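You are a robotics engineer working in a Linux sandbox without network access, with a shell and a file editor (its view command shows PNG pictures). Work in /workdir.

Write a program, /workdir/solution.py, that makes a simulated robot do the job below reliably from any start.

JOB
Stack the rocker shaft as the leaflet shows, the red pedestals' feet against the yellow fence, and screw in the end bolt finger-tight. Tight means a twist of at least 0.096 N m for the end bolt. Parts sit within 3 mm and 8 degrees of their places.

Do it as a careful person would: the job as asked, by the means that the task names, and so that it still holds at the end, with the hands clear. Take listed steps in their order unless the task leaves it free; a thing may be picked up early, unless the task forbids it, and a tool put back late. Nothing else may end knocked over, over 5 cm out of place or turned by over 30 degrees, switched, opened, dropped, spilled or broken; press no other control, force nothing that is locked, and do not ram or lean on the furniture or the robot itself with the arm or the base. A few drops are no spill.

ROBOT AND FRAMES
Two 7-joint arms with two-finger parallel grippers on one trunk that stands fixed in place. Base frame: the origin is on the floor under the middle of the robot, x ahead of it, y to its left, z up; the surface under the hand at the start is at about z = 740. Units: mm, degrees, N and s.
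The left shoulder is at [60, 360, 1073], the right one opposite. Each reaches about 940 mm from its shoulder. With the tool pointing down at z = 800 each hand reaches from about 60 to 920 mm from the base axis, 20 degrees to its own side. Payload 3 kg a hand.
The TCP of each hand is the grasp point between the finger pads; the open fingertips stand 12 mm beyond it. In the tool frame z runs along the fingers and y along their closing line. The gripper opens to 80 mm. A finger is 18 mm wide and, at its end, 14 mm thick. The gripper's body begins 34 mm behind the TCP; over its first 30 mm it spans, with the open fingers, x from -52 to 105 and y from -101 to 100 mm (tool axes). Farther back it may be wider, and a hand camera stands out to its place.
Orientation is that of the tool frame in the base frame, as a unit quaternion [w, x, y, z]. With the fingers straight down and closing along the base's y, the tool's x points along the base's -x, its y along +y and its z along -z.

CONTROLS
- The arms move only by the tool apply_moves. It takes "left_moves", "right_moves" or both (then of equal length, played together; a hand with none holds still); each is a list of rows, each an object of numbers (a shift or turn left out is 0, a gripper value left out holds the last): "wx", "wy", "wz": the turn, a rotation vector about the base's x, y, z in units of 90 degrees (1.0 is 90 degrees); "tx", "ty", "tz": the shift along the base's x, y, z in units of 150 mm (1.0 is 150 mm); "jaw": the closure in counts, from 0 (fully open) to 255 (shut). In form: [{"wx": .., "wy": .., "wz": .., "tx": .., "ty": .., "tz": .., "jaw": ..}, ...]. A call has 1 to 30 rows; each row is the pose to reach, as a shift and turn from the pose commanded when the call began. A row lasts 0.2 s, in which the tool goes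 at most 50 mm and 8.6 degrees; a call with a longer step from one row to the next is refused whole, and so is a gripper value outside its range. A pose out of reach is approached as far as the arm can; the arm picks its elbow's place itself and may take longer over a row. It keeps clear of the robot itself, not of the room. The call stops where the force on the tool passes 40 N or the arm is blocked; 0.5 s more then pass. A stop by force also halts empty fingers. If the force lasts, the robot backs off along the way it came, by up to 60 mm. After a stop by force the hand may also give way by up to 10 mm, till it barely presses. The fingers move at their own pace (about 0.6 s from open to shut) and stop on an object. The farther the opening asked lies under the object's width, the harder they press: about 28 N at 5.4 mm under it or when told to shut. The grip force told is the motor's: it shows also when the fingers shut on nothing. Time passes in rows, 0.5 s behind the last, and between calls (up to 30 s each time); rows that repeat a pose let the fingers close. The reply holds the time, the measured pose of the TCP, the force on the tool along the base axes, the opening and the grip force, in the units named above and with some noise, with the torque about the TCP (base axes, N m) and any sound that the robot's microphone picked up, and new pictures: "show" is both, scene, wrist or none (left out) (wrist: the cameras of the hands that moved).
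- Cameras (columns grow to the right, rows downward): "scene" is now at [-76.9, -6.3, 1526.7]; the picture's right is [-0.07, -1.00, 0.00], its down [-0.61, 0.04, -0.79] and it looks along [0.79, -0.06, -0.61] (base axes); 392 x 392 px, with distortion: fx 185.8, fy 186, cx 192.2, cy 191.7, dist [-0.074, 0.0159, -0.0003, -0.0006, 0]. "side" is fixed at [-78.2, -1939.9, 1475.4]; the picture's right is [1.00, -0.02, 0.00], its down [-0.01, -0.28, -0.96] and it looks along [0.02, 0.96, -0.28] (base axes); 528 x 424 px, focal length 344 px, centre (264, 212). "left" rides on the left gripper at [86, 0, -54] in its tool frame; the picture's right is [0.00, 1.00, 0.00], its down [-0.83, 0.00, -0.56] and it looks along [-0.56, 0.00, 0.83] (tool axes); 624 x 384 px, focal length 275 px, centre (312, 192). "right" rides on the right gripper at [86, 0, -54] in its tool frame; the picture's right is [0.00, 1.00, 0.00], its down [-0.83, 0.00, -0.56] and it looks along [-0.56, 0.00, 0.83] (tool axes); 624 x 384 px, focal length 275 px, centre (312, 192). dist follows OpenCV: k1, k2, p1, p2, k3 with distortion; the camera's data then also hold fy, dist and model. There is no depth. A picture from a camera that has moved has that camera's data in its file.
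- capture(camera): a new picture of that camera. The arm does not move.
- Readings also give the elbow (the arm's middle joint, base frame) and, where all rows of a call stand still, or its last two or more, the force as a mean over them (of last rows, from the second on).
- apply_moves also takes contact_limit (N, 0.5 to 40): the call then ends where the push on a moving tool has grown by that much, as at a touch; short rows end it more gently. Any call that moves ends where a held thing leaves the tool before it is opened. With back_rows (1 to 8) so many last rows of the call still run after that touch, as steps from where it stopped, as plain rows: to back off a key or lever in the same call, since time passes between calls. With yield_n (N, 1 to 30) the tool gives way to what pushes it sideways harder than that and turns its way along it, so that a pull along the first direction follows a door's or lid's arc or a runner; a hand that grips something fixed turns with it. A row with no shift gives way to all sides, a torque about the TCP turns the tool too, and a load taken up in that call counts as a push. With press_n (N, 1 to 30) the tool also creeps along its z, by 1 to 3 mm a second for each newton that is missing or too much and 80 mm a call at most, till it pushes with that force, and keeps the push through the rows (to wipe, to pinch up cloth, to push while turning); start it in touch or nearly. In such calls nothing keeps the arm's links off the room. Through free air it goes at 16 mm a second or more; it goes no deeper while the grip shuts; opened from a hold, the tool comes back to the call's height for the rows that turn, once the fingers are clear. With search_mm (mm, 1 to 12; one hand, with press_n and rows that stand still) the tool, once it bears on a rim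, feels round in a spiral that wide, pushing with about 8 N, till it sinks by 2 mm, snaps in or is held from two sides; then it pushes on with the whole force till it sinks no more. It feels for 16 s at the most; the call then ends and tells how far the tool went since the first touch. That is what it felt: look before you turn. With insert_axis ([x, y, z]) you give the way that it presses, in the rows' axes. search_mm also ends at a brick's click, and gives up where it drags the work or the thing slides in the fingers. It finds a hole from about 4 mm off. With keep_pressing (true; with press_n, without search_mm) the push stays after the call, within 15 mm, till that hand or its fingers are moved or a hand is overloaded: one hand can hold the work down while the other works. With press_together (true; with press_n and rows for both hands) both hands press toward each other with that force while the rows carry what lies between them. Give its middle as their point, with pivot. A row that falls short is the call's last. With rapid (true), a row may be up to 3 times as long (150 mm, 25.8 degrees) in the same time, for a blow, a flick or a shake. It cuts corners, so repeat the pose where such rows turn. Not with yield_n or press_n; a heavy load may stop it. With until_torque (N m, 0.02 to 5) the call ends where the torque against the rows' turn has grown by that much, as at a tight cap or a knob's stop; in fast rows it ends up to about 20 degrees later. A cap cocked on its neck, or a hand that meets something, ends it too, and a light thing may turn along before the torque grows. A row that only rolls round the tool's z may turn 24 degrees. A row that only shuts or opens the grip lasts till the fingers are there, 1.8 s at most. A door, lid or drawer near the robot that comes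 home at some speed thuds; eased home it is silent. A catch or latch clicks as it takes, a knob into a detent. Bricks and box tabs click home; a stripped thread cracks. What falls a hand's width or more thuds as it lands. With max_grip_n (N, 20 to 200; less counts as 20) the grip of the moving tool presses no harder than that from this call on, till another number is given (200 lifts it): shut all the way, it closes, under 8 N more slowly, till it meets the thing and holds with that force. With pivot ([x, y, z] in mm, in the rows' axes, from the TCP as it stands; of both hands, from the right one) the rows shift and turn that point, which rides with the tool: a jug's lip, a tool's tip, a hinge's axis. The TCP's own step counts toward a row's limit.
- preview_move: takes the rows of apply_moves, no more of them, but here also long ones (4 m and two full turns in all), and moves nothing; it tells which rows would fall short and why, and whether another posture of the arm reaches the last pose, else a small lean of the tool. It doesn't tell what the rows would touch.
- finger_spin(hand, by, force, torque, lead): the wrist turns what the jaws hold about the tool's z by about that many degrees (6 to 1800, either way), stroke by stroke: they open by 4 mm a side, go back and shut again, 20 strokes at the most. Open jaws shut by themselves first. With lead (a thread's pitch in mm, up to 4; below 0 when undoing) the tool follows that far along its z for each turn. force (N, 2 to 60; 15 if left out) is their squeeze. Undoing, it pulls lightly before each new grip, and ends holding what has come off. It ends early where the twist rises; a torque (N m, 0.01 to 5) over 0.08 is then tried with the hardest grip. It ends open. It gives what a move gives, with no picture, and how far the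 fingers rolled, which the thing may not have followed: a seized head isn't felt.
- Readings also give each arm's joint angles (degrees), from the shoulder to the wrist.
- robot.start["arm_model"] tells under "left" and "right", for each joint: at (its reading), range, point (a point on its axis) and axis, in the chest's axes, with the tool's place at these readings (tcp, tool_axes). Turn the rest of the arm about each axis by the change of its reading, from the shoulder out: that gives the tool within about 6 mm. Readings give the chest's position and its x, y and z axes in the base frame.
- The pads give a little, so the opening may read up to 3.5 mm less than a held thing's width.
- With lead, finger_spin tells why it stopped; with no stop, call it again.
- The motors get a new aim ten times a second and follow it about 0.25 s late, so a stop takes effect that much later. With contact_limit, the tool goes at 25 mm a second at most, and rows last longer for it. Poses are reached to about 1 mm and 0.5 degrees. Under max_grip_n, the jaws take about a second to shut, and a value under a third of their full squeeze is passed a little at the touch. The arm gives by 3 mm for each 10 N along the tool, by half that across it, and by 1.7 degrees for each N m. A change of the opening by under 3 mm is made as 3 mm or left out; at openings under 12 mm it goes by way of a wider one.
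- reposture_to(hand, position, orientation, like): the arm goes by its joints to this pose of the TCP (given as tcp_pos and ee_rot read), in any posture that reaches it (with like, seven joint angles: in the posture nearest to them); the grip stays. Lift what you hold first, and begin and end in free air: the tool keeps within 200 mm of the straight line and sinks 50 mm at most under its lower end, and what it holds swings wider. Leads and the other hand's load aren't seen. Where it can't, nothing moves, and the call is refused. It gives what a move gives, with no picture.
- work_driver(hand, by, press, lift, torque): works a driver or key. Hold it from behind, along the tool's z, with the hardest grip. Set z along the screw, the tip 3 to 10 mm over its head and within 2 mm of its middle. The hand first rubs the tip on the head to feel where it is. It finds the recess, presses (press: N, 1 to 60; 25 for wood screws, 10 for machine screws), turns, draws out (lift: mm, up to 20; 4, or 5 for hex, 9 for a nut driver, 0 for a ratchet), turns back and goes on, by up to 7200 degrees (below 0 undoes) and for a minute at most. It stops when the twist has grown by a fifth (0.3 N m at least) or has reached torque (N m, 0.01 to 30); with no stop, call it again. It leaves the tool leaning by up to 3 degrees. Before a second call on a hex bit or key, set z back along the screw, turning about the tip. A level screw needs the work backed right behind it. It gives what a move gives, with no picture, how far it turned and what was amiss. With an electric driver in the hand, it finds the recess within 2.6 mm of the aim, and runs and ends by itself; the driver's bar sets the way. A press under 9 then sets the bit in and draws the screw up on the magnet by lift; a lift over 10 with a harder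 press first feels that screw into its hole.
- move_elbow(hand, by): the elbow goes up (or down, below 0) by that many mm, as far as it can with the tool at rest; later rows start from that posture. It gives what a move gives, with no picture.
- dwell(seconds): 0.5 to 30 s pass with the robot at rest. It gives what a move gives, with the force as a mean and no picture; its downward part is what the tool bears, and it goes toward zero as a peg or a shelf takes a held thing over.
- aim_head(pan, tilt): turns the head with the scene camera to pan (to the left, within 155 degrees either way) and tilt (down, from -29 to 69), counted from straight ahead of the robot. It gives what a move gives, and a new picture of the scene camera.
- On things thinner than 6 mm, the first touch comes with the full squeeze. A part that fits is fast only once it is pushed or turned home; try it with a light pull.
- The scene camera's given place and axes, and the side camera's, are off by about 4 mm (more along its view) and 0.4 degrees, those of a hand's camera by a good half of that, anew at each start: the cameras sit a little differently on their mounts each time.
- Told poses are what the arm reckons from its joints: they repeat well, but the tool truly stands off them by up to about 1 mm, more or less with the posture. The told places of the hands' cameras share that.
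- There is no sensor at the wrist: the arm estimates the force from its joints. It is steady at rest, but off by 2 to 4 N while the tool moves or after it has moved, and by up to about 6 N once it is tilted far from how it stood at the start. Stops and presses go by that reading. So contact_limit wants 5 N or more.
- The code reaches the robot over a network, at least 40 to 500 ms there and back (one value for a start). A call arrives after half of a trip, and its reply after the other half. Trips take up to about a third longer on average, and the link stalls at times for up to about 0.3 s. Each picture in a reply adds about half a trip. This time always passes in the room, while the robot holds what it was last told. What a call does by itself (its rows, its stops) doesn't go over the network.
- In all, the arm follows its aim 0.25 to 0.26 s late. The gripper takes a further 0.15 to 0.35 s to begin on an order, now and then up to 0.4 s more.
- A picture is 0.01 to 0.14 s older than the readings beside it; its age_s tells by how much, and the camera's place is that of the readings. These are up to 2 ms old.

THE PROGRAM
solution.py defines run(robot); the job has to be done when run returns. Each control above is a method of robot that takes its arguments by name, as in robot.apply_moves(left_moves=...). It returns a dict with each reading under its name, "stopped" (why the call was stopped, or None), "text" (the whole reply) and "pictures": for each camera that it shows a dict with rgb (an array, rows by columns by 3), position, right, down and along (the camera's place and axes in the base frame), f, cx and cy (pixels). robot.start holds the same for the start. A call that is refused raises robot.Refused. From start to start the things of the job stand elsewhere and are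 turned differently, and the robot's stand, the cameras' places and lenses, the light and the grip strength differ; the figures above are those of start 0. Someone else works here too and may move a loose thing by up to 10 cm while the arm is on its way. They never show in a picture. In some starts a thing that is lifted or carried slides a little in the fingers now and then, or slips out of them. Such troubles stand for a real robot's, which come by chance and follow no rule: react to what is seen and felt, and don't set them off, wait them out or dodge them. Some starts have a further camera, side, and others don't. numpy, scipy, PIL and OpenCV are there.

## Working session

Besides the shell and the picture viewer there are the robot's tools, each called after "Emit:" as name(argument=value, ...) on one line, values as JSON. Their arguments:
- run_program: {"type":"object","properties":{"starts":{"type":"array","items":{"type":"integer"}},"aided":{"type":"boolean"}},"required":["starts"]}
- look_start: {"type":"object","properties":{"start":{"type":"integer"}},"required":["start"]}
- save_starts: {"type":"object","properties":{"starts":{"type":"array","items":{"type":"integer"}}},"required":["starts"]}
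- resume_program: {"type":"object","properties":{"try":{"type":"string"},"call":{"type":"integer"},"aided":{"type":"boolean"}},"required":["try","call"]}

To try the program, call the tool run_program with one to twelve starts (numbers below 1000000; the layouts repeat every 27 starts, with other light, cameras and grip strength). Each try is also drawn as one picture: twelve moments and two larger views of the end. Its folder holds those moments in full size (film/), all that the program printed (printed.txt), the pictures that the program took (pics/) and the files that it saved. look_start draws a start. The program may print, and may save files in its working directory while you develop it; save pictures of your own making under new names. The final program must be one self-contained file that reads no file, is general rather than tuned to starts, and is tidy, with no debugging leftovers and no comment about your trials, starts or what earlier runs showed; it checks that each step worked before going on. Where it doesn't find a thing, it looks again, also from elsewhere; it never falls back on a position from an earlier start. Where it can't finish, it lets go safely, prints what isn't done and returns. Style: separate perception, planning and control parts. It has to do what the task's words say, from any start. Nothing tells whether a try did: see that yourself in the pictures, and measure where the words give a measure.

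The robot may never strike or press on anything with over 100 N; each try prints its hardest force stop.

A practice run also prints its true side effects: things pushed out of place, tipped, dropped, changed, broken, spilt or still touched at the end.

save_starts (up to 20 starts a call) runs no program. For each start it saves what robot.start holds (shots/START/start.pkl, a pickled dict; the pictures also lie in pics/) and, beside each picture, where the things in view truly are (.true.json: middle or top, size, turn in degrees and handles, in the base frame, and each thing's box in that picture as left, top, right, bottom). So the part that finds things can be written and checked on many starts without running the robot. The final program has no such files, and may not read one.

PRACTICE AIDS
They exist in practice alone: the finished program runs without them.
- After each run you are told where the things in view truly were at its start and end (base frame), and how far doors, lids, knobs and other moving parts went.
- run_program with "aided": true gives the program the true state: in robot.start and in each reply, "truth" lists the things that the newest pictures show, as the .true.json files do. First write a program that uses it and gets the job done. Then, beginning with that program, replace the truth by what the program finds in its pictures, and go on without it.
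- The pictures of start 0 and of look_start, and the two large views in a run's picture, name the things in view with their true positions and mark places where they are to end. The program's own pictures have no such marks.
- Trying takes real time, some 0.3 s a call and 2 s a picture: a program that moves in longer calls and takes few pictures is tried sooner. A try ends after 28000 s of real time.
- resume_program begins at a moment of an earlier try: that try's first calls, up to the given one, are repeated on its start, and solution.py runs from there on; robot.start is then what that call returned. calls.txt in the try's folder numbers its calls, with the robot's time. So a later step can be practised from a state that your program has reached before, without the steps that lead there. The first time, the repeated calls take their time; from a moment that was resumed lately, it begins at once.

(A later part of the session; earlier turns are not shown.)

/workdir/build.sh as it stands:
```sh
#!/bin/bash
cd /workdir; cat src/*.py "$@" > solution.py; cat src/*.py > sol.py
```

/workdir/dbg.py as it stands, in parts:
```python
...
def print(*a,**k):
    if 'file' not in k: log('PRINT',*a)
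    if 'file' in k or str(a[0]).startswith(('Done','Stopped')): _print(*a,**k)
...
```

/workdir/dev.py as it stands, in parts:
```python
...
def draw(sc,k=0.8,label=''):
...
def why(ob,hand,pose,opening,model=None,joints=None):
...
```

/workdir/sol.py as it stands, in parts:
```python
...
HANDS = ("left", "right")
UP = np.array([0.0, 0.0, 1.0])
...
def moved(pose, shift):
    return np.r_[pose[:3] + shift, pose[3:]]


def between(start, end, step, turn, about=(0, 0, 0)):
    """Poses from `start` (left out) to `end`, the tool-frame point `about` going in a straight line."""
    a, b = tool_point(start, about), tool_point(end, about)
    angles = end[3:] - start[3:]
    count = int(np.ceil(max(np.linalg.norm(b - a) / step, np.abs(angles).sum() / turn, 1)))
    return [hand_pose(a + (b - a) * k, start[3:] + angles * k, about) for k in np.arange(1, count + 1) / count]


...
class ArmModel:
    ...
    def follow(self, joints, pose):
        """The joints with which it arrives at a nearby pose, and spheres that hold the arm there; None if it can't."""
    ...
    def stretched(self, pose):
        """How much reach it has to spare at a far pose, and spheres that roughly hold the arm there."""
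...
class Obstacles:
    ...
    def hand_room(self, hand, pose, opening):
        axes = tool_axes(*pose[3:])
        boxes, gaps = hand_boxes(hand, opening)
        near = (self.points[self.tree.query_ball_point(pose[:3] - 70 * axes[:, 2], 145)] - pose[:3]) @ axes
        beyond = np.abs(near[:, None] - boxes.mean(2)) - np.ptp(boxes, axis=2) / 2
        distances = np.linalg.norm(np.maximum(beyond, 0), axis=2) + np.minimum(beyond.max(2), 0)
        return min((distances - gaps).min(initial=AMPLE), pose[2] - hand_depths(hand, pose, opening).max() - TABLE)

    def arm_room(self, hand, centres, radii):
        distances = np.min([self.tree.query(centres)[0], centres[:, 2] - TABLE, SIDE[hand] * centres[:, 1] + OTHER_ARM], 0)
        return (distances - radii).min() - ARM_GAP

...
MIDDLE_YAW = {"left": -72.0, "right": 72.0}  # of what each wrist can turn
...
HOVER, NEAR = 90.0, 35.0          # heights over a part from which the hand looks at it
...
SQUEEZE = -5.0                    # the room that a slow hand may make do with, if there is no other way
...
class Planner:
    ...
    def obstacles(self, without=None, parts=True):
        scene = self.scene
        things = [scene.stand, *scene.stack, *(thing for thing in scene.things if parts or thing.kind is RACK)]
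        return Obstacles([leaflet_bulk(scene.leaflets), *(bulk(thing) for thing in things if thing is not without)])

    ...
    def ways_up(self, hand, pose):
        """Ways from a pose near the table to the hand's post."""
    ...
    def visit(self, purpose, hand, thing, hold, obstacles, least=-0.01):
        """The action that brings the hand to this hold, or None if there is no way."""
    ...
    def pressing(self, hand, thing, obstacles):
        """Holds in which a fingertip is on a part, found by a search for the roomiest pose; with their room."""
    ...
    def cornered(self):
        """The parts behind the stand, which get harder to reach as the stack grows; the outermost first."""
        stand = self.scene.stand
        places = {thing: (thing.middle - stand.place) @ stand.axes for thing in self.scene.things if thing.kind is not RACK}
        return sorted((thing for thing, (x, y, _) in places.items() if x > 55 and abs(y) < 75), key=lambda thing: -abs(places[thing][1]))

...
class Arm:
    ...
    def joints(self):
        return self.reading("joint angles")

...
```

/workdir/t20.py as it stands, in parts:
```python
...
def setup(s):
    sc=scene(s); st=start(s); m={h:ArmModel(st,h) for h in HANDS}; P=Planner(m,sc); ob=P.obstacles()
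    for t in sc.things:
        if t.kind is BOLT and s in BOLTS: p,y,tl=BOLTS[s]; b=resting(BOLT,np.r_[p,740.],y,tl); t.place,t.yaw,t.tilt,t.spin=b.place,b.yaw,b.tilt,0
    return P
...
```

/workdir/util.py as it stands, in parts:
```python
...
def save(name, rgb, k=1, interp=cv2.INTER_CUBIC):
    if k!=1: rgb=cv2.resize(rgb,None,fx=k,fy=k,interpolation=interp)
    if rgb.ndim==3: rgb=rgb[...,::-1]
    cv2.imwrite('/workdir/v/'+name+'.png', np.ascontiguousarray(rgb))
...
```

```bash
cd /workdir && cat src/i_task.py
```

```text
# ======================================================================================================
# Control: the job
# ======================================================================================================

# From where each camera looks down on its half of the table, and with what opening of the fingers.
SURVEY = (((560, 200, 1150), 80), ((730, 200, 1150), 14), ((700, 60, 1160), 45))
SECOND_SURVEY = (((480, 400, 1150), 80), ((760, 400, 1160), 80), ((480, 40, 1150), 80))
NUDGES = ((0, 0, 0), (-2, 0, 0), (2, 0, 0), (0, 2, 0), (0, -2, 0), (-4, 0, 0), (4, 0, 0))
TAPS = ((-4.5, 0, 0), (0, 0, 0), *(rot_z(angle) @ [reach, 0, 0] for reach in (1.8, 3.4) for angle in (0, 180, 60, 240, 120, 300)))
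BOLT_TORQUE, BOLT_LEAD, FIRST_TURN = 0.18, 1.25, 120.0
BOLT_RUN = 4.5  # the least that it sinks from its first turn to its seat
ASKEW = 3.5  # degrees from which a stacked part is turned straight
MOST_ACTIONS = 24  # for one step of the leaflet


class ChangeOfPlan(Exception):
    """A closer look has corrected what was known."""


class Setback(ChangeOfPlan):
    """Something isn't as it was thought to be, so the whole table needs a new look."""


class Stuck(Exception):
    """The job can't be finished."""


def expect(condition, trouble):
    if not condition:
        raise Setback(trouble)


def caution(room):
    """Options for a move that leaves this much room."""
    return dict(contact_limit=10) if room < 6 else {}


def parking(hand):
    return np.array([560, 500 * SIDE[hand], 1090, -180 * SIDE[hand], -CAMERA_TILT, 0])


class Job:
    """One arm works at a time, while the other waits at its side of the table."""

    def __init__(self, robot):
        self.arms = {hand: Arm(robot, hand) for hand in HANDS}
        self.models = {hand: ArmModel(robot.start, hand) for hand in HANDS}
        self.scene = self.planner = None
        self.arm = None    # the one at work
        self.held = None   # the part in its fingers, and the hold
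        self.gripped = None  # the picture of that part as it was gripped
        self.refuted = []  # spots at which a close look showed nothing
        self.askew = set()  # parts on the shaft that are still to be turned straight
        self.bolted = False

    @property
    def to_do(self):
        return [*STACK[len(self.scene.stack) if self.scene else 0:], BOLT][:0 if self.bolted else None]

    def work(self):
        for hand, arm in self.arms.items():
            arm.move(np.r_[parking(hand)[:2], 1120, arm.pose[3:]], parking(hand))
        outdated = True
        while self.to_do:
            steps = len(self.to_do)
            for attempt in range(MOST_ACTIONS):
                try:
                    if outdated:
                        self.survey()
                        outdated = False
                    self.act(self.to_do[0])
                except ChangeOfPlan as trouble:
                    print(f"{self.to_do[0].name}: {trouble}")
                    outdated |= isinstance(trouble, Setback)
                    self.recover()
                if len(self.to_do) < steps:
                    break
            else:
                raise Stuck(f"the {self.to_do[0].name} doesn't get to its place")
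        self.use(None)

    def act(self, kind):
        action = self.planner.next_action(kind)
        expect(action, "no way to get at it")
        self.use(action.hand)
        self.to_post()
        pose = self.approach(action)
        {"stack": self.stack, "carry": self.carry, "drag": self.drag}[action.purpose](action, pose)

    # ---- getting about ----

    def use(self, hand):
        if self.arm and self.arm.hand != hand:
            self.arm.move(parking(self.arm.hand))
        self.arm = self.arms.get(hand)

    def to_post(self):
        """Go straight to the post, and undo any drift of the arm's posture."""
        arm = self.arm
        post, posture = self.planner.post(arm.hand), self.planner.postures[arm.hand]
        if np.abs(arm.pose - post).max() > 0.5:
            expect(arm.move(post), "the hand was stopped before its post")
        if np.abs(arm.joints - posture).max() > 7:
            arm.move(moved(post, 45 * UP))
            arm.reposture(posture)
            arm.move(post)
        self.planner.joints[arm.hand] = arm.joints

    def go_home(self):
        arm = self.arm
        way, room = self.planner.way_home(arm.hand, arm.joints, arm.pose, arm.opening)
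        step = CARRY_STEP if self.held else FREE_STEP
        expect(arm.move(*way[:2], step=step, **caution(room)) and arm.move(*way[2:], step=step), "the way back is blocked")
        self.to_post()

    def recover(self):
        """Get the working hand back to its post, empty."""
        for _ in range(4 if self.arm and self.planner else 0):
            try:
                if self.held and self.arm.opening < self.held[1].width - 8:
                    self.held = None
                self.go_home()
                return self.held and self.put_aside()
            except ChangeOfPlan as trouble:
                print(f"on the way back: {trouble}")
        if self.planner:
            raise Stuck("the hand doesn't get free")

    def let_go(self):
        """Put down what is held and take the hands away, as far as that still goes."""
        with suppress(Stuck, self.arms["left"].robot.Refused):
            self.recover()
            self.use(None)
        if self.held:
            self.arm.move(at_height(self.arm.pose, TABLE), step=10, contact_limit=6)
            self.arm.set_opening(self.held[1].opening)
            self.arm.move(at_height(self.arm.pose, TRANSIT), contact_limit=10)

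    # ---- looking ----

    def look_down(self, place, opening, pitch=-CAMERA_TILT):
        arm = self.arm
        arm.move(hand_pose(place, (-180 * SIDE[arm.hand], pitch, 0), CAMERA_PLACE), opening=opening, rest=3, look=True)
        return arm.view()

    def look_over_table(self, stations):
        views = [self.look_down(np.multiply(place, [1, SIDE[self.arm.hand], 1]), opening) for place, opening in stations]
        if not self.arm.mount_error.any():
            self.arm.mount_error[:] = calibrate_mount(views)
        return views

    def survey(self):
        """Find the stand and all that is still to go onto it."""
        views, close = [], {}
        for hand in sorted(HANDS, key=lambda hand: self.arm is not self.arms[hand]):
            self.use(hand)
            views += self.look_over_table(SURVEY)
            stand = find_stand(views)
            if stand is None:
                views += self.look_over_table(SECOND_SURVEY)
                stand = find_stand(views)
            expect(stand, "the stand isn't seen")
            close[hand] = [self.look_down(stand.place + [ahead, 0, SHAFT_TOP + 123], 80, -25) for ahead in (-15, 45)]
            views += close[hand]
        if self.scene is None or np.linalg.norm((stand.place - self.scene.stand.place)[:2]) > 10:
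            self.place_stand(stand, views, close)
        if not self.map_table(views):
            for hand in sorted(HANDS, key=lambda hand: self.arm is not self.arms[hand]):
                self.use(hand)
                views += self.look_over_table(SECOND_SURVEY)
            self.map_table(views)

    def place_stand(self, rough, views, close):
        ends = {hand: find_shaft_end(close[hand], rough) for hand in HANDS}
        expect(all(end is not None for end in ends.values()), "the shaft's end isn't seen")
        stand = settle_stand(views, rough, np.mean(list(ends.values()), 0))
        stack = self.scene.stack if self.scene else []
        for thing in stack:
            thing.place, thing.yaw = np.r_[stand.place[:2], thing.place[2]], stand.yaw
        self.scene = Scene(stand, ends, stack)
        self.planner = Planner(self.models, self.scene)

    def map_table(self, views):
        """Tells whether all that is wanted was found."""
        scene = self.scene
        table_map = TableMap(views, scene.stand, sum(thing.kind.height for thing in scene.stack))
        surroundings, scene.leaflets = find_surroundings(table_map)
        scene.spots = table_spots(surroundings)
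        scene.things = find_things(table_map, surroundings, self.to_do, self.refuted)
        return sum(thing.kind is not RACK for thing in scene.things) >= len(self.to_do)

    def relocate(self, thing, views):
        """Correct a part's pose by close views of it.  Tells how far it was off, in mm or half degrees."""
        found = on_table(views, thing)
        if found is None:
            # If a survey since has found it at the same place again, it is only hidden from here.
            hidden_before = any(np.linalg.norm(spot - thing.spot) < 6 for spot in self.refuted)
            self.refuted.append(thing.spot)
            expect(hidden_before, f"the {thing.kind.name} isn't where it was")
            return 0
        turn = 0 if thing.kind.round and thing.upright else abs(wrap(found.yaw - thing.yaw))
        off = max(np.linalg.norm(found.middle - thing.middle), turn / 2, abs(found.tilt - thing.tilt))
        thing.place, thing.yaw, thing.tilt, thing.spin = found.place, found.yaw, found.tilt, found.spin
        return off

    def check_neighbours(self, thing, view):
        for other in self.scene.things:
            if other is not thing and other.kind is not RACK and np.linalg.norm(other.place - thing.place) < 90:
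                found, score = confirm([view], other)
                if score > other.kind.sure:
                    other.place, other.yaw = found.place, found.yaw

    def check_hold(self):
        """Look at the held part; the hold in which it truly is."""
        (thing, hold), arm = self.held, self.arm
        level = np.array([0, 0, 0, 180, hold.pitch, 0])
        found = in_hand(self.gripped.as_from(level), arm.view().as_from(level), hold.part(thing.kind, level))
        expect(found, "it isn't seen in the fingers")
        self.held = thing, hold.as_found(found, level, arm.opening)
        return self.held[1]

    # ---- taking and leaving ----

    def approach(self, action):
        """Bring the hand over its part, looking at it twice on the way down.  Returns the pose at the part."""
        arm, thing, hold = self.arm, action.thing, action.hold
        expect(arm.move(*action.way[1:-1], opening=hold.opening), "the hand was stopped on its way")
        pose, views, room = action.pose, [], action.room
        for height in (HOVER, NEAR):
            expect(arm.move(moved(pose, height * UP), rest=1, look=True, **caution(room)), "the hand touched something")
            views.append(arm.view())
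            off = self.relocate(thing, views)
            if height == HOVER:
                self.check_neighbours(thing, views[0])
            pose = hold.pose(thing, action.pose[3])
            room = self.planner.room_at(action, pose, arm.joints, arm.pose)
            if off > 16 or room is None:
                raise ChangeOfPlan(f"the {thing.kind.name} needs another approach")
        arm.settle(moved(pose, 22 * UP), **caution(room))
        return pose

    def grasp(self, action, pose):
        arm, thing, hold = self.arm, action.thing, action.hold
        arm.move(pose, step=4, contact_limit=8)
        expect(np.linalg.norm(arm.pose[:3] - pose[:3]) < 2, "the fingers landed on something")
        if abs(arm.set_opening(0, look=action.purpose == "stack") - hold.width) > 3.5:
            arm.set_opening(hold.opening)
            raise Setback("the fingers didn't close on it")
        self.scene.things.remove(thing)
        self.held, self.gripped = (thing, hold), action.purpose == "stack" and arm.view()
        self.take_along([moved(pose, NEAR * UP)], step=10)

    def take_along(self, stops, step=CARRY_STEP, **options):
        arrived = self.arm.move(*stops, step=step, **options)
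        expect(self.arm.opening > self.held[1].width - 8, "it slipped out of the fingers")
        expect(arrived, "the hand was stopped with its load")

    def release(self):
        self.arm.set_opening(self.held[1].opening)
        self.held = None

    def set_down(self, target, way):
        """Follow this way with the held part, leave it at the end and see how it lies."""
        arm, (*_, hover, pose) = self.arm, way
        self.take_along(way[:-1])
        arm.move(moved(pose, 14 * UP), step=15, contact_limit=10)
        arm.move(moved(pose, -UP), step=2, contact_limit=5)
        if arm.pose[2] - pose[2] > 9:
            self.scene.spots = self.scene.spots[np.linalg.norm(self.scene.spots - target.spot, axis=1) > 70]
            raise Setback("the place for it isn't free")
        self.release()
        self.leave(target, hover)

    def leave(self, thing, above):
        self.scene.things.append(thing)
        self.arm.move(moved(self.arm.pose, 20 * UP), step=7, contact_limit=10)
        self.arm.move(above, rest=1, look=True)
        self.relocate(thing, [self.arm.view()])
        self.go_home()

    def put_aside(self):
        found = self.planner.putting_aside(self.arm.hand, *self.held)
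        if found is None:
            raise Stuck("there is no free place on the table")
        self.set_down(*found)

    def carry(self, action, pose):
        self.grasp(action, pose)
        self.set_down(action.target, action.onward)

    def drag(self, action, pose):
        arm, thing = self.arm, action.thing
        touched = not arm.move(moved(pose, -4 * UP), step=1.5, contact_limit=5)
        expect(touched and np.linalg.norm(arm.pose[:3] - pose[:3]) < 3.5, "the fingertip didn't land on it")
        pressed, shift = moved(arm.pose, -0.8 * UP), action.onward[1][:3] - action.onward[0][:3]
        arm.move(pressed, moved(pressed, shift), step=5, contact_limit=20)
        self.scene.things.remove(thing)
        self.leave(replace(thing, place=thing.place + (arm.pose - pressed)[:3] * [1, 1, 0]), moved(arm.pose, NEAR * UP))

    # ---- the shaft ----

    def stack(self, action, pose):
        arm, kind = self.arm, action.thing.kind
        self.grasp(action, pose)
        self.take_along(action.way[::-1], rest=1, look=True)
        self.planner.joints[arm.hand] = arm.joints
        hold = self.check_hold()
        plan = hold.is_like(action.hold, kind) and self.planner.threading(arm.hand, kind, hold)
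        if not plan:
            raise ChangeOfPlan("it has slid in the fingers")
        if kind is BOLT:
            self.screw_in(plan)
            self.go_home()
        else:
            self.thread(plan)
            self.lower(plan, hold)
            self.scene.stack.append(plan.target)
        self.check_stack()
        self.go_home()

    def thread(self, plan):
        """Get the held part onto the shaft, feeling round for it if it lands on the shaft's end."""
        arm = self.arm
        self.take_along([at_height(plan.above, TRANSIT), plan.above])
        for nudge in NUDGES:
            arm.settle(moved(plan.above, nudge))
            arm.move(moved(plan.on, nudge), step=4, contact_limit=12)
            if arm.pose[2] < max(plan.on[2] + 1.2, plan.above[2] - ABOVE - 6):
                return
            self.take_along([at_height(arm.pose, plan.above[2])])
        raise Setback("it doesn't go onto the shaft")

    def lower(self, plan, hold):
        """Swing the hand round to the front, take the part down the shaft and let go of it."""
        arm = self.arm
        stages = [(pose, dict(about=hold.at)) for pose in plan.swing]
        if plan.on[2] - plan.release[2] > 12:
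            stages.append((moved(plan.release, 10 * UP), dict(step=15, contact_limit=20)))
        for pose, options in stages:
            for retry in range(3):
                if arm.move(pose, **options):
                    break
                if self.held and (retry or abs(arm.opening - hold.width) > 2):
                    self.release()  # it has come loose, or it jams: the shaft guides it down
        arm.move(plan.release, step=2.5, contact_limit=8)
        if self.held:
            self.release()
        arm.move(plan.away, step=15, rest=1, look=True)

    def look_at_stack(self, things):
        """Note which of these parts don't point the right way."""
        for thing in things:
            found = thing.kind in SQUARING and on_shaft(self.arm.view(), thing)
            if found:
                (self.askew.add if abs(found.yaw - thing.yaw) > ASKEW else self.askew.discard)(thing)

    def check_stack(self):
        """See that the last few parts point the right way, and turn those that don't once the hand can get at them."""
        stack = self.scene.stack
        self.look_at_stack(stack[-3:])
        for _ in range(4):
            plans = ((index, self.planner.squaring(self.arm.hand, thing)) for index, thing in enumerate(stack) if thing in self.askew)
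            index, plan = next((entry for entry in plans if entry[1]), (None, None))
            if plan is None:
                return
            self.square(SQUARING[stack[index].kind], *plan)
            self.askew.discard(stack[index])
            self.look_at_stack(stack[max(0, index - 2):index + 3])

    def square(self, hold, ready, pose):
        arm = self.arm
        if np.linalg.norm(arm.pose[:3] - ready[:3]) > 5:
            self.go_home()
        expect(arm.move(ready, opening=hold.opening), "the hand was stopped before the stack")
        arm.settle(ready)
        arm.move(pose, step=3, contact_limit=7)
        if hold.width < hold.opening:
            arm.set_opening(hold.width)
            arm.set_opening(hold.opening)
        arm.move(ready, step=15, rest=1, look=True)

    def find_hole(self, above):
        """Tap the shaft's end with the bolt's tip, first on its rim, till the tip sinks in."""
        arm, heights = self.arm, []
        for nudge in TAPS:
            self.take_along([at_height(arm.pose, above[2])])
            arm.settle(moved(above, nudge))
            arm.move(moved(arm.pose, -(ABOVE + 7) * UP), step=1.5, contact_limit=6)
            heights.append(arm.measured()[0][2])
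            if heights[-1] < max(heights) - 1.3:
                return
        raise Setback("it doesn't go into its hole")

    def catch_thread(self):
        """Give the bolt its first turn without letting go, and try it with a light pull."""
        arm = self.arm
        arm.move(arm.pose, rest=2, press_n=5)
        arm.move(arm.pose - [0, 0, 0, FIRST_TURN, 0, 0], turn=12, press_n=5)
        arm.take_measured_pose()
        seated = arm.pose
        arm.move(moved(seated, 7 * UP), step=1, contact_limit=6)
        expect(arm.measured()[0][2] < seated[2] + 1.5, "its thread doesn't catch")
        arm.move(moved(seated, -UP), step=1, contact_limit=6)
        return seated[2]

    def screw_in(self, plan):
        """It is tight when it has run all the way down and twice in a row has stood the twist."""
        arm, stalls = self.arm, 0
        self.take_along([at_height(plan.above, TRANSIT), plan.above])
        self.find_hole(plan.above)
        caught = self.catch_thread()
        self.held = None
        for _ in range(9):
            stalls = stalls + 1 if "torque" in (arm.spin(1080, BOLT_TORQUE, BOLT_LEAD) or "") else 0
            if stalls == 2:
                break
        self.bolted = stalls == 2 and caught - arm.pose[2] > BOLT_RUN
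        arm.move(moved(arm.pose, 40 * UP), step=10)
        if not self.bolted:
            raise Stuck("the bolt doesn't tighten on its seat")


def run(robot):
    job = Job(robot)
    try:
        job.work()
        print("Done: the shaft is stacked and its end bolt is tight.")
    except (Stuck, robot.Refused) as trouble:
        job.let_go()
        print(f"Stopped because {trouble}. Not done: {', '.join(kind.name for kind in job.to_do)}.")
```

```bash
cd /workdir && ./build.sh && cat dev.py && cat > t30.py <<'E'
from t20 import *
P=setup(1); sc=P.scene
print('stand',sc.stand.place,sc.stand.yaw, 'leaflet x', sc.leaflets[np.abs(sc.leaflets[:,1]-sc.stand.place[1])<60][:,0].round())
for t in sc.things: print(t.kind.name,(t.place-sc.stand.place).round(),round(t.yaw))
for t in P.cornered():
    print('cornered',t.kind.name,(t.place-sc.stand.place).round())
    fixed=P.obstacles(t,parts=False)
    for h in HANDS:
        t0=time.time(); r=[round(e[0],1) for e in P.pressing(h,t,fixed)]; print(h,r,time.time()-t0)
E
OMP_NUM_THREADS=1 timeout 500 python t30.py
```

```text
import pickle, glob, numpy as np, cv2, os
from util import save, tile
np.set_printoptions(suppress=True,linewidth=170,precision=2)
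def D(s):
    return pickle.load(open(sorted(glob.glob(f'/workdir/runs/0{"[12]"}?_start{s}/D.pkl'))[-1],'rb'))
def things(d):
    seen={}
    for r in d.values():
        for t in r.get('truth',[]): seen[(t['name'],tuple(t['centre']))]=t
    return list(seen.values())
def mounts(s):
    import sol
    f=f'/workdir/v/mount{s}.pkl'
    if not os.path.exists(f):
        d=D(s); pickle.dump({h:sol.calibrate_mount([sol.View(d[f'{h}_s{k}'],h,np.zeros(6)) for k in range(3)]) for h in sol.HANDS},open(f,'wb'))
    return pickle.load(open(f,'rb'))
def views(s):
    import sol
    d=D(s); m=mounts(s)
    return {k:sol.View(r,k.split('_')[0],m[k.split('_')[0]]) for k,r in d.items()}
def overlay(view,things,k=3,box=None,R=None):
    import sol
    im=cv2.resize((255*(view.rgb/255)**.75).astype(np.uint8),None,fx=k,fy=k,interpolation=cv2.INTER_CUBIC)
    for t,col in zip(things,[(255,0,0),(0,255,255),(255,255,0)]*20):
        px=view.project(t.world(sol.visible_edges(t,view.eye)[0]))
        for p in px: cv2.circle(im,tuple(np.round((p+.5)*k-.5).astype(int).tolist()),1,col,-1)
    if R:
        c=np.round(view.project(things[0].world([0,0,things[0].kind.height/2]))*k).astype(int); R=np.array(R)*k
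        im=np.pad(im,((R[1],R[1]),(R[0],R[0]),(0,0)))[max(c[1],0):c[1]+2*R[1],max(c[0],0):c[0]+2*R[0]]
    return im
def U(a): return np.array([np.cos(np.radians(a)),np.sin(np.radians(a))])
def true_thing(t):
    import sol
    n=t['name']; c=np.array(t['centre'],float); y=t['yaw']
    K={'exhaust rocker':sol.BLACK_ROCKER,'intake rocker':sol.SILVER_ROCKER,'rocker pedestal':sol.PEDESTAL,'oil feed banjo':sol.BANJO,'spacer spring':sol.SPRING,'copper ring':sol.RING,'thrust washer':sol.WASHER}.get(n,sol.BOLT if 'bolt' in n else None)
    if K is None: return None
    if n.endswith('rocker'): c[:2]+=-5*U(y)+2.2*U(y+90)
    if 'pedestal' in n: c[:2]-=8.5*U(y+90)
    if 'banjo' in n: c[:2]+=7.5*U(y+90)
    c[2]=t['foot_top_z'][0]
    return sol.Thing(K,c,sol.wrap(y+90),t['tilt'])
E0=dict(right=np.array([.72,1.32,-6.88,0,.04,.02]),left=np.array([.42,-.79,.85,-.17,.03,-.39]))
def pview(path):
    import sol
    d=pickle.load(open('/workdir/runs/'+path+'.pkl','rb')); h=list(d['pictures'])[0]
    return sol.View(d,h,mounts(0)[h]),d
def scene(s):
    import sol
    st,lf=pickle.load(open(f'/workdir/v/stand{s}.pkl','rb')); st.kind=sol.STAND
    K={k.name:k for k in (*sol.STACK,sol.BOLT,sol.RACK)}
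    T=[sol.Thing(K[n],p,y,t,sp) for n,p,y,t,sp in pickle.load(open(f'/workdir/v/things{s}.pkl','rb'))]
    return sol.Scene(st,{h:st.place+[0,0,282] for h in sol.HANDS},[],T,lf,sol.grid(np.arange(420,700,15),sol.span(420,15),[740]))
def start(s):
    from util import load
    return load(s)
def draw(sc,k=0.8,label=''):
    import sol
    W,H=int(1100*k),int(680*k); im=np.full((H,W,3),(60,110,80),np.uint8)
    P=lambda p:np.round(np.c_[(550-p[:,1])*k,(1000-p[:,0])*k]).astype(np.int32)
    C={'black rocker':(0,0,0),'silver rocker':(220,220,220),'red pedestal':(255,0,0),'brass banjo':(255,200,0),'blue spring':(0,80,255),'copper ring':(255,120,40),'black washer':(30,30,30),'end bolt':(255,0,255),'rack':(190,150,100),'stand':(130,130,130)}
    for t in [sc.stand]+sorted(sc.things,key=lambda t:t.kind is not sol.RACK):
        for o in sol.footprint(t.kind):
            cv2.fillPoly(im,[P(t.world(sol.prism(o,0,0)[:len(o)]))],C[t.kind.name])
    for p in P(sc.leaflets): cv2.circle(im,tuple(p.tolist()),1,(255,255,255),-1)
    cv2.putText(im,label,(5,20),0,.6,(255,255,255),1)
    return im
def why(ob,hand,pose,opening,model=None,joints=None):
    import sol
    axes=sol.tool_axes(*pose[3:]); boxes,gaps=sol.hand_boxes(hand,opening)
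    near=(ob.points-pose[:3])@axes
    beyond=np.abs(near[:,None]-boxes.mean(2))-np.ptp(boxes,axis=2)/2
    d=np.linalg.norm(np.maximum(beyond,0),axis=2)+np.minimum(beyond.max(2),0)-gaps
    names='f0 f1 f2 F0 F1 F2 body plug cam brk hdl'.split()
    o=' '.join(f'{n}:{d[:,k].min():.1f}@{ob.points[d[:,k].argmin()].round()}' for k,n in enumerate(names) if d[:,k].min()<2)
    tb=pose[2]-sol.hand_depths(hand,pose,opening)-sol.TABLE
    if tb.min()<2: o+=f' table {names[tb.argmin()]} {tb.min():.1f}'
    if model:
        r=model.follow(joints,pose)
        if r is None: return o+' UNREACH'
        c,rad=r[1]; dd=np.array([ob.tree.query(c)[0],c[:,2]-sol.TABLE,sol.SIDE[hand]*c[:,1]+sol.OTHER_ARM])-rad-sol.ARM_GAP
        i=np.unravel_index(dd.argmin(),dd.shape); o+=f' arm{i[0]},{i[1]}:{dd.min():.0f} j{r[0].round()}'
    return o
def kept(path):
    import sol
    raws,(n,p,y,t,sp),extra=pickle.load(open(path,'rb'))
    K={k.name:k for k in (*sol.STACK,sol.BOLT,sol.RACK,sol.STAND)}
    return [sol.View(*r) for r in raws],sol.Thing(K[n],p,y,t,sp),extra
def held(path):
    V,e,(tcp,axes)=kept(path)
    for v in V: v.tcp,v.axes=tcp,axes
    return (*V,e)
stand [760.52 -50.86 743.37] -0.053428043536541424 leaflet x [964. 933. 933. 933. 933.]
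red pedestal [ 91. -82.  -3.] 60
red pedestal [ -52. -150.   -3.] -40
red pedestal [ -48. -222.   -3.] -93
red pedestal [  25. -235.   -3.] 24
rack [-187.  -92.   -3.] 8
black washer [-181. -116.   21.] 0
copper ring [-188.  -67.   21.] 0
copper ring [-196.  -18.   21.] 0
blue spring [  33. -147.   -3.] 0
blue spring [-93. -80.  -3.] 0
silver rocker [-48. 265.  -3.] -2
black rocker [ 34. 118.  -3.] 26
silver rocker [-123.  233.   -3.] 40
black rocker [ 82. 280.  -3.] 3
silver rocker [-164.  111.   -3.] 159
black rocker [-52. 127.  -3.] -120
silver rocker [113.  14.  -3.] 152
black rocker [-235.  188.   -3.] -87
brass banjo [ -81. -380.   -3.] -177
end bolt [-170. -267.   -3.] 30
cornered silver rocker [113.  14.  -3.]
left [np.float64(-7.5), np.float64(-10.6), np.float64(-9.5), np.float64(-1.0), np.float64(-7.0), np.float64(-11.0), np.float64(-12.8), np.float64(-14.9)] 8.34916377067566
right [np.float64(-5.9), np.float64(-7.9), np.float64(-5.8), np.float64(-6.5), np.float64(-8.6), np.float64(-8.0), np.float64(-10.9), np.float64(-9.6)] 13.447595834732056
```

```bash
cd /workdir && cat dbg.py; cat lg.sh; ls
```

```text
# ---------------- dev only: logging against truth ----------------
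import pickle, time, os, traceback
np.set_printoptions(suppress=True,precision=1,linewidth=200)
cv2.setNumThreads(1)
G=dict(truth=[],t=0,n=0,k=0,reply=None)
def U_(a): return np.array([np.cos(np.radians(a)),np.sin(np.radians(a))])
def true_thing_(t):
    n=t['name']; c=np.array(t['centre'],float); y=t['yaw']
    K={'exhaust rocker':BLACK_ROCKER,'intake rocker':SILVER_ROCKER,'rocker pedestal':PEDESTAL,'oil feed banjo':BANJO,'spacer spring':SPRING,'copper ring':RING,'thrust washer':WASHER}.get(n,BOLT if 'bolt' in n else None)
    if K is None: return None
    if n.endswith('rocker'): c[:2]+=-5*U_(y)+2.2*U_(y+90)
    if 'pedestal' in n: c[:2]-=8.5*U_(y+90)
    if 'banjo' in n: c[:2]+=7.5*U_(y+90)
    c[2]=t['foot_top_z'][0]
    return Thing(K,c,wrap(y+90),t['tilt'])
def near_(kind,place):
    c=[t for t in map(true_thing_,G['truth']) if t and t.kind is kind]
    return min(c,key=lambda t:np.linalg.norm(t.place-place)) if c else None
LOG=open('log.txt','w')
def log(*a): print(f"[{G['n']} {G['t']:.0f}]",*a,file=LOG,flush=True)
_print=print
def print(*a,**k):
    if 'file' not in k: log('PRINT',*a)
    if 'file' in k or str(a[0]).startswith(('Done','Stopped')): _print(*a,**k)
class Spy:
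    def __init__(s,r): s.r=r; s.start=r.start; s.Refused=r.Refused
    def __getattr__(s,n):
        f=getattr(s.r,n)
        def g(**k):
            r=f(**k); G['n']+=1; G['t']=r.get('t',G['t']); G['reply']=r
            if r.get('truth') and r.get('pictures'): G['truth']=r['truth']
            h=k.get('hand') or ('left' if 'left_moves' in k else 'right')
            if r.get('stopped'): log('  stop',n,k.get('contact_limit'),np.array(r[h+'_tcp_pos']),np.array(r[h+'_wrist_force']),r[h+'_grip_width'],r['stopped'][:100])
            snd=[l for l in r['text'].split('\n') if 'sound' in l or 'heard' in l]
            if snd: log('  ',snd)
            return r
        return g
_vi=View.__init__
def vi(self,reply,hand,me):
    _vi(self,reply,hand,me); self.raw=(dict({k:v for k,v in reply.items() if k not in('text','pictures')},pictures={hand:dict(reply['pictures'][hand])}),hand,me)
View.__init__=vi
def keep_(tag,views,thing,extra=None):
    G['k']+=1; pickle.dump(([v.raw for v in views],(thing.kind.name,thing.place,thing.yaw,thing.tilt,thing.spin),extra),open(f"{G['k']:03d}_{tag}.pkl",'wb')); return G['k']
def sc_(views,f): return match_thing(views,f,np.zeros((1,3)))[1] if f else 0
_ot=on_table
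def on_table(views,thing):
    k=keep_('table',views,thing); f=_ot(views,thing); t=near_(thing.kind,(f or thing).place)
    log(f'  table#{k}',thing.kind.name,len(views),'s%.2f'%sc_(views,f),f and (f.place,round(f.yaw),f.tilt),'moved',f and f.place-thing.place,'err',f and t and (f.place-t.place,round(wrap(f.yaw-t.yaw),1),t.tilt)); return f
_ih=in_hand
def in_hand(g,view,e):
    k=keep_('hand',[g,view],e,(view.tcp,view.axes)); f=_ih(g,view,e); r,h,_=view.raw; t=near_(e.kind,np.array(r[h+'_tcp_pos']))
    log(f'  hand#{k}','s%.2f'%sc_([view],f),e.kind.name,f and (f.middle-e.middle,round(f.yaw,1),round(f.tilt,1)),'w',view.opening,'true tilt',t and t.tilt); return f
_os=on_shaft
def on_shaft(view,e):
    k=keep_('shaft',[view],e); f=_os(view,e); t=near_(e.kind,e.place)
    log(f'  shaft#{k}',e.kind.name,'s%.2f'%sc_([view],f),f and (f.place-e.place,round(f.yaw-e.yaw,1)),'true',t and (t.place-e.place,round(t.yaw,1),t.tilt)); return f
_na=Planner.next_action
def na(self,kind):
    t0=time.process_time(); a=_na(self,kind)
    log('ACTION',len(self.scene.stack),kind.name,a and (a.purpose,a.hand,a.thing.kind.name,a.pose,'room %.0f'%a.room,'open %.0f'%a.hold.opening,a.target and (a.target.place,a.target.tilt)),'%.0fs'%(time.process_time()-t0)); return a
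Planner.next_action=na
_mt=Job.map_table
def mt(self,views):
    ok=_mt(self,views); s=self.scene; k=keep_('survey',views,s.stand,len(s.stack))
    log(f'SURVEY#{k}',ok,len(s.things),s.stand.place,round(s.stand.yaw,1),s.shaft_ends,[(t.kind.name,t.place,t.tilt) for t in s.things if t.tilt or t.kind is BOLT]); return ok
Job.map_table=mt
_run=run
def run(robot):
    try: _run(Spy(robot))
    except Exception: log(traceback.format_exc()); raise
    import resource; u=resource.getrusage(resource.RUSAGE_SELF); log('cpu',u.ru_utime,'rss',u.ru_maxrss//1024)
#!/bin/bash
# compact log
sed -E 's/np.float64|array|np.int64//g; s/[()]//g; s/ +/ /g; s/\[ /[/g; s/ ,/,/g; s/ \]/]/g; s/, /,/g; s/\.,/,/g; s/\.\]/]/g; s/stopped in row//; s/apply_moves//; s/the commanded pose.*//; s/ hand:/:/; s/'"'"'//g' /workdir/runs/$1/log.txt
ba.py
build.sh
c1.py
c1x.py
dbg.py
dev.py
e1.py
e10.py
e11.py
e12.py
e13.py
e2.py
e3.py
e4.py
e5.py
e6.py
e7.py
e8.py
e9.py
ed.py
fingfit.py
kin.py
lg.sh
mk.sh
pics
runs
shots
sol.py
solution.py
src
start0
t1.py
t10.py
t11.py
t12.py
t13.py
t14.py
t15.py
t16.py
t17.py
t18.py
t19.py
t2.py
t20.py
t21.py
t22.py
t23.py
t24.py
t25.py
t26.py
t27.py
t28.py
t29.py
t3.py
t30.py
t31.py
t32.py
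t33.py
t4.py
t5.py
t6.py
t7.py
t8.py
t9.py
util.py
v
x1.py
x2.py
x_bolt.py
xh.py
xlib.py
ylib.py
```

```bash
cd /workdir && sed -i "s/st.kind=sol.STAND/st.kind=sol.STAND; st.place[2]=740/" dev.py && cat > t34.py <<'E'
from t20 import *
s=int(sys.argv[1]); P=setup(s); sc=P.scene
save('lay',draw(sc,1.0))
for t in P.cornered():
    print('cornered',t.kind.name,(t.place-sc.stand.place).round())
    fixed=P.obstacles(t,parts=False)
    H=sorted([e for h in HANDS for e in P.pressing(h,t,fixed)],key=lambda e:-e[0])
    for room,h,hold in H[:4]:
        pose=hold.pose(t,MIDDLE_YAW[h]); m=P.models[h]
        print(round(room,1),h,pose,hold.opening,'reach',round(m.stretched(pose)[0],1),why(fixed,h,pose,hold.opening))
        least=max(min(room-3,0),SQUEEZE)
        a=P.visit('drag',h,t,hold,fixed,least); print('   visit',bool(a))
        if not a:
            hover=moved(pose,HOVER*UP)
            for way in P.ways_up(h,hover):
                j=P.joints[h]; w=way[::-1]+[pose]; msg='ok'
                for i,(p,q) in enumerate(zip(w,w[1:])):
                    for x in between(p,q,25,15):
                        r=m.follow(j,x)
                        if r is None or min(fixed.arm_room(h,*r[1]),fixed.hand_room(h,x,hold.opening))<least: msg=f'seg{i}/{len(w)-1} {x} '+why(fixed,h,x,hold.opening,m,j); break
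                        j=r[0]
                    if msg!='ok': break
                print('      ',msg)
E
OMP_NUM_THREADS=1 timeout 500 python t34.py 1
```

```text
cornered silver rocker [113.  14.   0.]
-1.0 left [873.56  46.16 765.73  10.56  33.93   0.06] 80.0 reach 1.0 cam:-1.0@[763.   8. 748.] table cam -0.9
   visit False
       seg0/3 [ 748.3   -18.47 1062.02 -116.51  -11.49    0.02]  UNREACH
       seg3/4 [873.56  46.16 765.73  10.56  33.93   0.06] cam:-1.0@[763.   8. 748.] table cam -0.9 UNREACH
       seg1/3 [ 777.56   28.1  1000.12   10.56   33.93    0.06] F1:-1.7@[ 791.  -31. 1009.] F2:0.5@[ 761.  -43. 1022.] body:-8.0@[ 755.  -45. 1022.] arm0,8:59 j[ 18.  37.  11.  85. -44.  39.  67.]
       seg2/4 [ 777.56   28.1  1000.12   10.56   33.93    0.06] F1:-1.7@[ 791.  -31. 1009.] F2:0.5@[ 761.  -43. 1022.] body:-8.0@[ 755.  -45. 1022.] arm0,8:59 j[  7.  39.  26.  83. -56.  44.  71.]
       seg1/3 [844.54  57.35 947.4   10.56  33.93   0.06] body:-9.6@[ 799.  -31. 1009.] arm0,8:35 j[ 16.  51.  10.  69. -43.  38.  60.]
       seg2/4 [844.54  57.35 947.4   10.56  33.93   0.06] body:-9.6@[ 799.  -31. 1009.] arm0,8:35 j[ 10.  52.  21.  68. -53.  41.  64.]
       seg0/3 [ 769.18   45.63 1062.02  -95.33   -3.92    0.03]  UNREACH
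       seg3/4 [873.56  46.16 765.73  10.56  33.93   0.06] cam:-1.0@[763.   8. 748.] table cam -0.9 UNREACH
       seg1/3 [808.25  71.35 958.86  10.56  33.93   0.06] body:-8.7@[ 791.  -31. 1009.] arm0,8:59 j[ 15.  42.   9.  83. -45.  34.  65.]
       seg2/4 [808.25  71.35 958.86  10.56  33.93   0.06] body:-8.7@[ 791.  -31. 1009.] arm0,8:59 j[  5.  44.  23.  82. -57.  39.  69.]
-5.1 right [871.71 -22.43 799.25 175.97 -11.95 -46.1 ] 80.0 reach -2.6 plug:-5.1@[813. -47. 810.] hdl:-1.4@[799. -69. 938.] table body 1.7
   visit False
       seg2/3 [871.71 -22.43 799.25 175.97 -11.95 -46.1 ] plug:-5.1@[813. -47. 810.] hdl:-1.4@[799. -69. 938.] table body 1.7 UNREACH
       seg3/4 [871.71 -22.43 799.25 175.97 -11.95 -46.1 ] plug:-5.1@[813. -47. 810.] hdl:-1.4@[799. -69. 938.] table body 1.7 UNREACH
       seg1/3 [860.07 -53.73 920.66 175.97 -11.95 -46.1 ] plug:-5.0@[799. -69. 962.] arm0,8:22 j[ -15.   75.   58.   62.  -18.   36. -160.]
       seg2/4 [860.07 -53.73 920.66 175.97 -11.95 -46.1 ] plug:-5.0@[799. -69. 962.] arm0,8:22 j[  -5.   65.   38.   62.   13.   35. -174.]
       seg1/3 [831.32 -39.23 997.22 175.97 -11.95 -46.1 ] body:-3.0@[ 799.  -71. 1009.] plug:-5.6@[ 791.  -71. 1009.] arm0,8:38 j[ -20.   66.   62.   73.  -21.   35. -152.]
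       seg2/4 [831.32 -39.23 997.22 175.97 -11.95 -46.1 ] body:-3.0@[ 799.  -71. 1009.] plug:-5.6@[ 791.  -71. 1009.] arm0,8:38 j[ -12.   56.   46.   73.    6.   33. -166.]
       seg2/3 [871.71 -22.43 799.25 175.97 -11.95 -46.1 ] plug:-5.1@[813. -47. 810.] hdl:-1.4@[799. -69. 938.] table body 1.7 UNREACH
       seg3/4 [871.71 -22.43 844.25 175.97 -11.95 -46.1 ] plug:-1.0@[799. -65. 890.] hdl:-1.8@[799. -69. 985.] arm0,2:-6 j[   2.   81.   42.   43.    3.   38. -172.]
       seg1/3 [814.26 -46.32 966.03 175.97 -11.95 -46.1 ] body:-20.5@[ 797.  -71. 1009.] plug:-8.0@[758. -57. 999.] arm0,8:22 j[ -22.   65.   60.   80.  -19.   30. -154.]
       seg2/4 [814.26 -46.32 966.03 175.97 -11.95 -46.1 ] body:-20.5@[ 797.  -71. 1009.] plug:-8.0@[758. -57. 999.] arm0,8:22 j[ -11.   53.   42.   80.   16.   29. -173.]
-5.4 right [809.5  -54.36 766.03 -90.15 -53.59  -1.43] 80.0 reach 15.0 F0:-5.4@[765. -54. 769.] F1:-5.4@[758. -57. 775.] F2:-0.8@[757. -70. 769.] body:-3.0@[793. -71. 807.] plug:-0.1@[ 819. -110.  748.] cam:-4.6@[799. -57. 867.] brk:1.4@[799. -69. 867.]
   visit False
       seg0/3 [ 729.01  -52.04 1062.02   85.41  -40.99   -0.5 ]  UNREACH
       seg2/4 [809.5  -54.36 970.46 -90.15 -53.59  -1.43] F0:-3.7@[767. -48. 975.] F1:-2.6@[758. -57. 975.] F2:1.4@[758. -57. 987.] body:-5.2@[ 791.  -71. 1009.] arm0,8:39 j[-6. 56. 32. 65. 32. 57. 85.]
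       seg0/3 [ 736.47 -132.7  1062.02   71.91  -41.96   -0.57]  UNREACH
       seg3/4 [809.5  -54.36 811.03 -90.15 -53.59  -1.43] F0:-4.7@[763. -57. 810.] F1:-5.0@[758. -57. 822.] body:-2.1@[797. -71. 843.] cam:-4.8@[799. -45. 902.] brk:1.2@[799. -69. 902.] arm0,8:32 j[-0. 72. 26. 57. 37. 53. 75.]
       seg0/3 [ 706.33  -61.29 1062.02   85.41  -40.99   -0.5 ]  UNREACH
       seg2/4 [795.1  -60.23 901.8  -90.15 -53.59  -1.43] F0:-2.2@[754. -54. 905.] body:0.1@[797. -71. 938.] cam:-17.2@[ 799.  -53. 1009.] brk:-9.1@[ 797.  -71. 1009.] arm0,8:37 j[-4. 58. 28. 70. 38. 52. 77.]
       seg0/3 [ 729.01  -94.04 1062.02   85.41  -40.99   -0.5 ]  UNREACH
       seg3/4 [809.5  -54.36 811.03 -90.15 -53.59  -1.43] F0:-4.7@[763. -57. 810.] F1:-5.0@[758. -57. 822.] body:-2.1@[797. -71. 843.] cam:-4.8@[799. -45. 902.] brk:1.2@[799. -69. 902.] arm0,8:32 j[-1. 72. 28. 57. 35. 52. 76.]
       seg0/3 [ 683.35  -73.37 1062.02   71.91  -41.96   -0.57]  UNREACH
       seg2/4 [770.62 -70.22 917.82 -90.15 -53.59  -1.43] cam:-10.5@[ 766.  -56. 1022.] arm0,8:49 j[-4. 50. 24. 80. 46. 52. 73.]
-5.5 right [892.73 -37.01 798.99 115.81  24.86 -44.15] 80.0 reach -3.5 body:-5.5@[816. -99. 754.] table body -0.6
   visit False
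       seg2/3 [892.73 -37.01 821.49 115.81  24.86 -44.15]  UNREACH
       seg3/4 [892.73 -37.01 821.49 115.81  24.86 -44.15]  arm0,2:-6 j[   4.   89.   45.   34.   -2.   32. -130.]
       seg2/3 [892.73 -37.01 798.99 115.81  24.86 -44.15] body:-5.5@[816. -99. 754.] table body -0.6 UNREACH
       seg3/4 [892.73 -37.01 866.49 115.81  24.86 -44.15]  arm0,2:-12 j[   5.   76.   30.   45.   19.   30. -135.]
       seg1/3 [868.26 -46.51 953.87 115.81  24.86 -44.15] body:-0.4@[797. -71. 938.] plug:-6.2@[ 799.  -65. 1009.] arm0,8:14 j[ -13.   68.   52.   67.  -14.   25. -116.]
       seg2/4 [868.26 -46.51 953.87 115.81  24.86 -44.15] body:-0.4@[797. -71. 938.] plug:-6.2@[ 799.  -65. 1009.] arm0,8:14 j[  -7.   63.   42.   67.    5.   25. -126.]
       seg2/3 [892.73 -37.01 821.49 115.81  24.86 -44.15]  UNREACH
       seg3/4 [892.73 -37.01 866.49 115.81  24.86 -44.15]  arm0,2:-6 j[   1.   79.   40.   46.    5.   29. -130.]
       seg1/3 [834.72 -59.52 965.88 115.81  24.86 -44.15] f0:-2.2@[799. -65. 926.] f1:-1.4@[797. -71. 938.] body:-3.0@[797. -71. 985.] plug:-17.0@[ 791.  -69. 1009.] arm0,8:27 j[ -18.   61.   52.   81.  -10.   20. -117.]
       seg2/4 [834.72 -59.52 965.88 115.81  24.86 -44.15] f0:-2.2@[799. -65. 926.] f1:-1.4@[797. -71. 938.] body:-3.0@[797. -71. 985.] plug:-17.0@[ 791.  -69. 1009.] arm0,8:27 j[  -9.   53.   39.   81.   19.   20. -134.]
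```

View /workdir/v/lay.png

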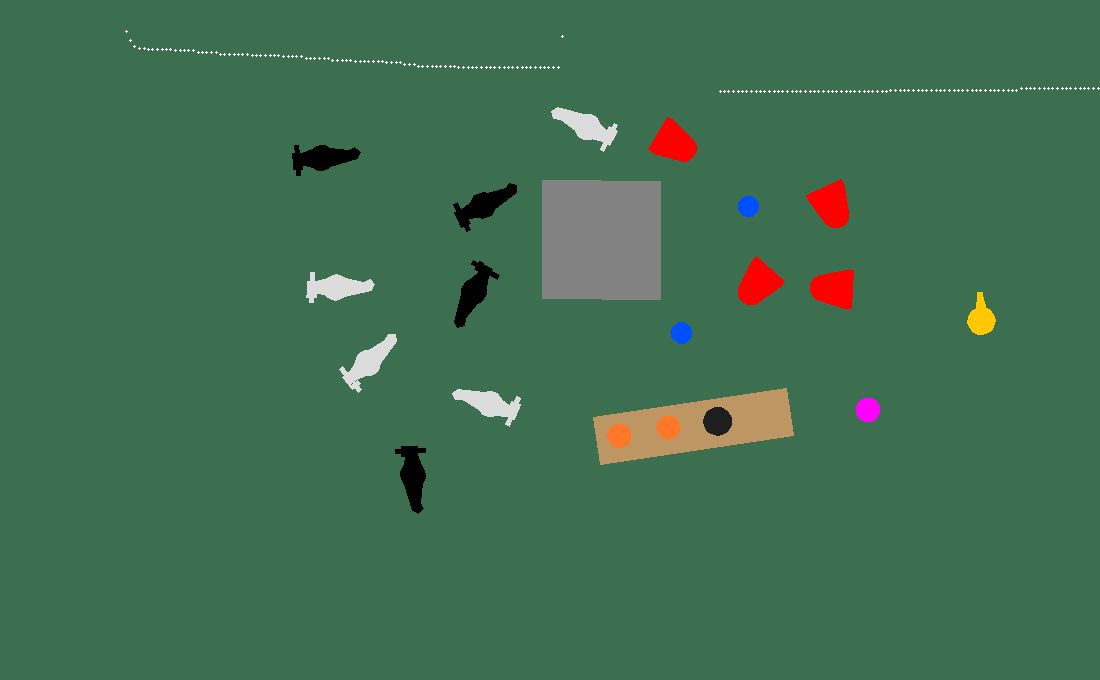

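```bash
cd /workdir && ls runs/018_start1 runs/018_start1/pics | head -40; cat t18.py
```

```text
runs/018_start1:
D.pkl
calls.txt
film
film.png
pics
printed.txt
solution.py

runs/018_start1/pics:
000_left.json
000_left.png
000_right.json
000_right.png
000_scene.json
000_scene.png
000_side.json
000_side.png
002_left.json
002_left.png
004_left.json
004_left.png
005_left.json
005_left.png
006_left.json
006_left.png
008_left.json
008_left.png
011_right.json
011_right.png
012_right.json
012_right.png
014_right.json
014_right.png
015_right.json
015_right.png
017_right.json
017_right.png
# optimise true clearance (no gaps) for a fingertip at a given point
from dev import *
from sol import *
import sol, time, sys
from scipy.optimize import minimize
from multiprocessing import Pool
def rooms(ob,m,q0,pose,op,own):
    h=m.hand; ax=tool_axes(*pose[3:]); boxes,gaps=hand_boxes(h,op)
    near=(ob.points[ob.tree.query_ball_point(pose[:3]-75*ax[:,2],165)]-pose[:3])@ax
    R=[]
    for b in boxes:
        d=np.maximum(b[:,0]-near,near-b[:,1]); sd=np.linalg.norm(np.maximum(d,0),axis=1)+np.minimum(d.max(1),0)
        R.append(sd.min(initial=50))
    low=(pose[2]-(boxes*-ax[2][:,None]).max(2).sum(1)-TABLE)
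    # closed-form wrist: toward the shoulder, in the plane of the tool axis
    F=pose[:3]-212*ax[:,2]; sh=m.points[1]; u=sh-F; u-=(u@ax[:,2])*ax[:,2]; u/=np.linalg.norm(u); W=F+88*u
    back=(sh-W)/np.linalg.norm(sh-W); n=np.cross(ax[:,2],u); n*=np.sign(n@m._in(ax,u))
    cs=[W+a*back+b*n for a,b in ((0,0),(0,45),(0,78),(70,85),(140,70),(210,15),(280,0))]+[pose[:3]-k*ax[:,2] for k in (125,165,205,245)]
    ar=ob.tree.query(cs)[0]-np.array([55,56,52,42,44,62,60,47,46,46,48])
    return dict(reach=719-np.linalg.norm(W-sh),fing=min(R[:6])+3,body=R[6],plug=R[7],cam=min(R[8:10]),handle=R[10],table=low[6:].min(),wrist=ar[:7].min(),flange=ar[7:].min())
def one(job):
    s,name,off=job
    sc=scene(s); st=start(s); S=sc.stand.place; m={h:ArmModel(st,h) for h in HANDS}
    t=min([u for u in sc.things if name in u.kind.name],key=lambda u:np.linalg.norm(u.place-S-[110,0,0]))
    ob=Obstacles(Scene(sc.stand,sc.leaflets,[]),t); P=t.world(off); res=[]
    rng=np.random.default_rng(0)
    for h in HANDS:
        m[h]._in=lambda ax,u,h=h:np.cross(ax[:,2],u)*(-1 if h=='right' else 1)*-1
        def f(x,full=False):
            op=np.clip(x[3],0,80); ang=x[:3]; tips=grid([-8.5,8.5],[-op/2-14.5,op/2+14.5],[11]); tip=tips[(tips@tool_axes(*ang).T)[:,2].argmin()]
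            r=rooms(ob,m[h],None,hand_pose(P,ang,tip),op,t)
            return r if full else -min(r.values())
        X=np.c_[rng.uniform(-180,180,1500),rng.uniform(-75,35,1500),rng.uniform(-55,55,1500),rng.choice([0,80],1500)]
        v=np.array([f(x) for x in X])
        for x in X[np.argsort(v)[:6]]:
            r=minimize(f,x,method='Nelder-Mead',options=dict(initial_simplex=x+np.r_[np.zeros((1,4)),np.eye(4)*8],maxfev=250))
            res.append((-r.fun,h,r.x.round(),{k:round(u) for k,u in f(r.x,True).items()}))
    res.sort(key=lambda r:-r[0])
    return f'{s} {name} {(P-S).round()}\n'+'\n'.join(f'   {a:.1f} {h} {x} {d}' for a,h,x,d in (res[0],next(r for r in res if abs(wrap(r[2][0]-res[0][2][0]))>50)))
# check inward sign
st=start(0)
for h in HANDS:
    m=ArmModel(st,h); tcp,ax,P,L=m.frames(np.array(st[h+'_joint angles'])); u=P[5]-(tcp-212*ax[:,2]); u/=np.linalg.norm(u); print(h,m.inward*L[5],np.cross(ax[:,2],u)*(1 if h=='right' else -1))
with Pool(2) as p:
    for l in p.imap(one,[(1,'rocker',(0,0,12)),(1,'rocker',(0,24,10)),(12,'banjo',(0,0,8)),(12,'banjo',(-22,0,6)),(21,'spring',(0,0,18)),(21,'rocker',(0,0,12)),(24,'spring',(0,0,18)),(0,'pedestal',(0,0,16))]): print(l)
```

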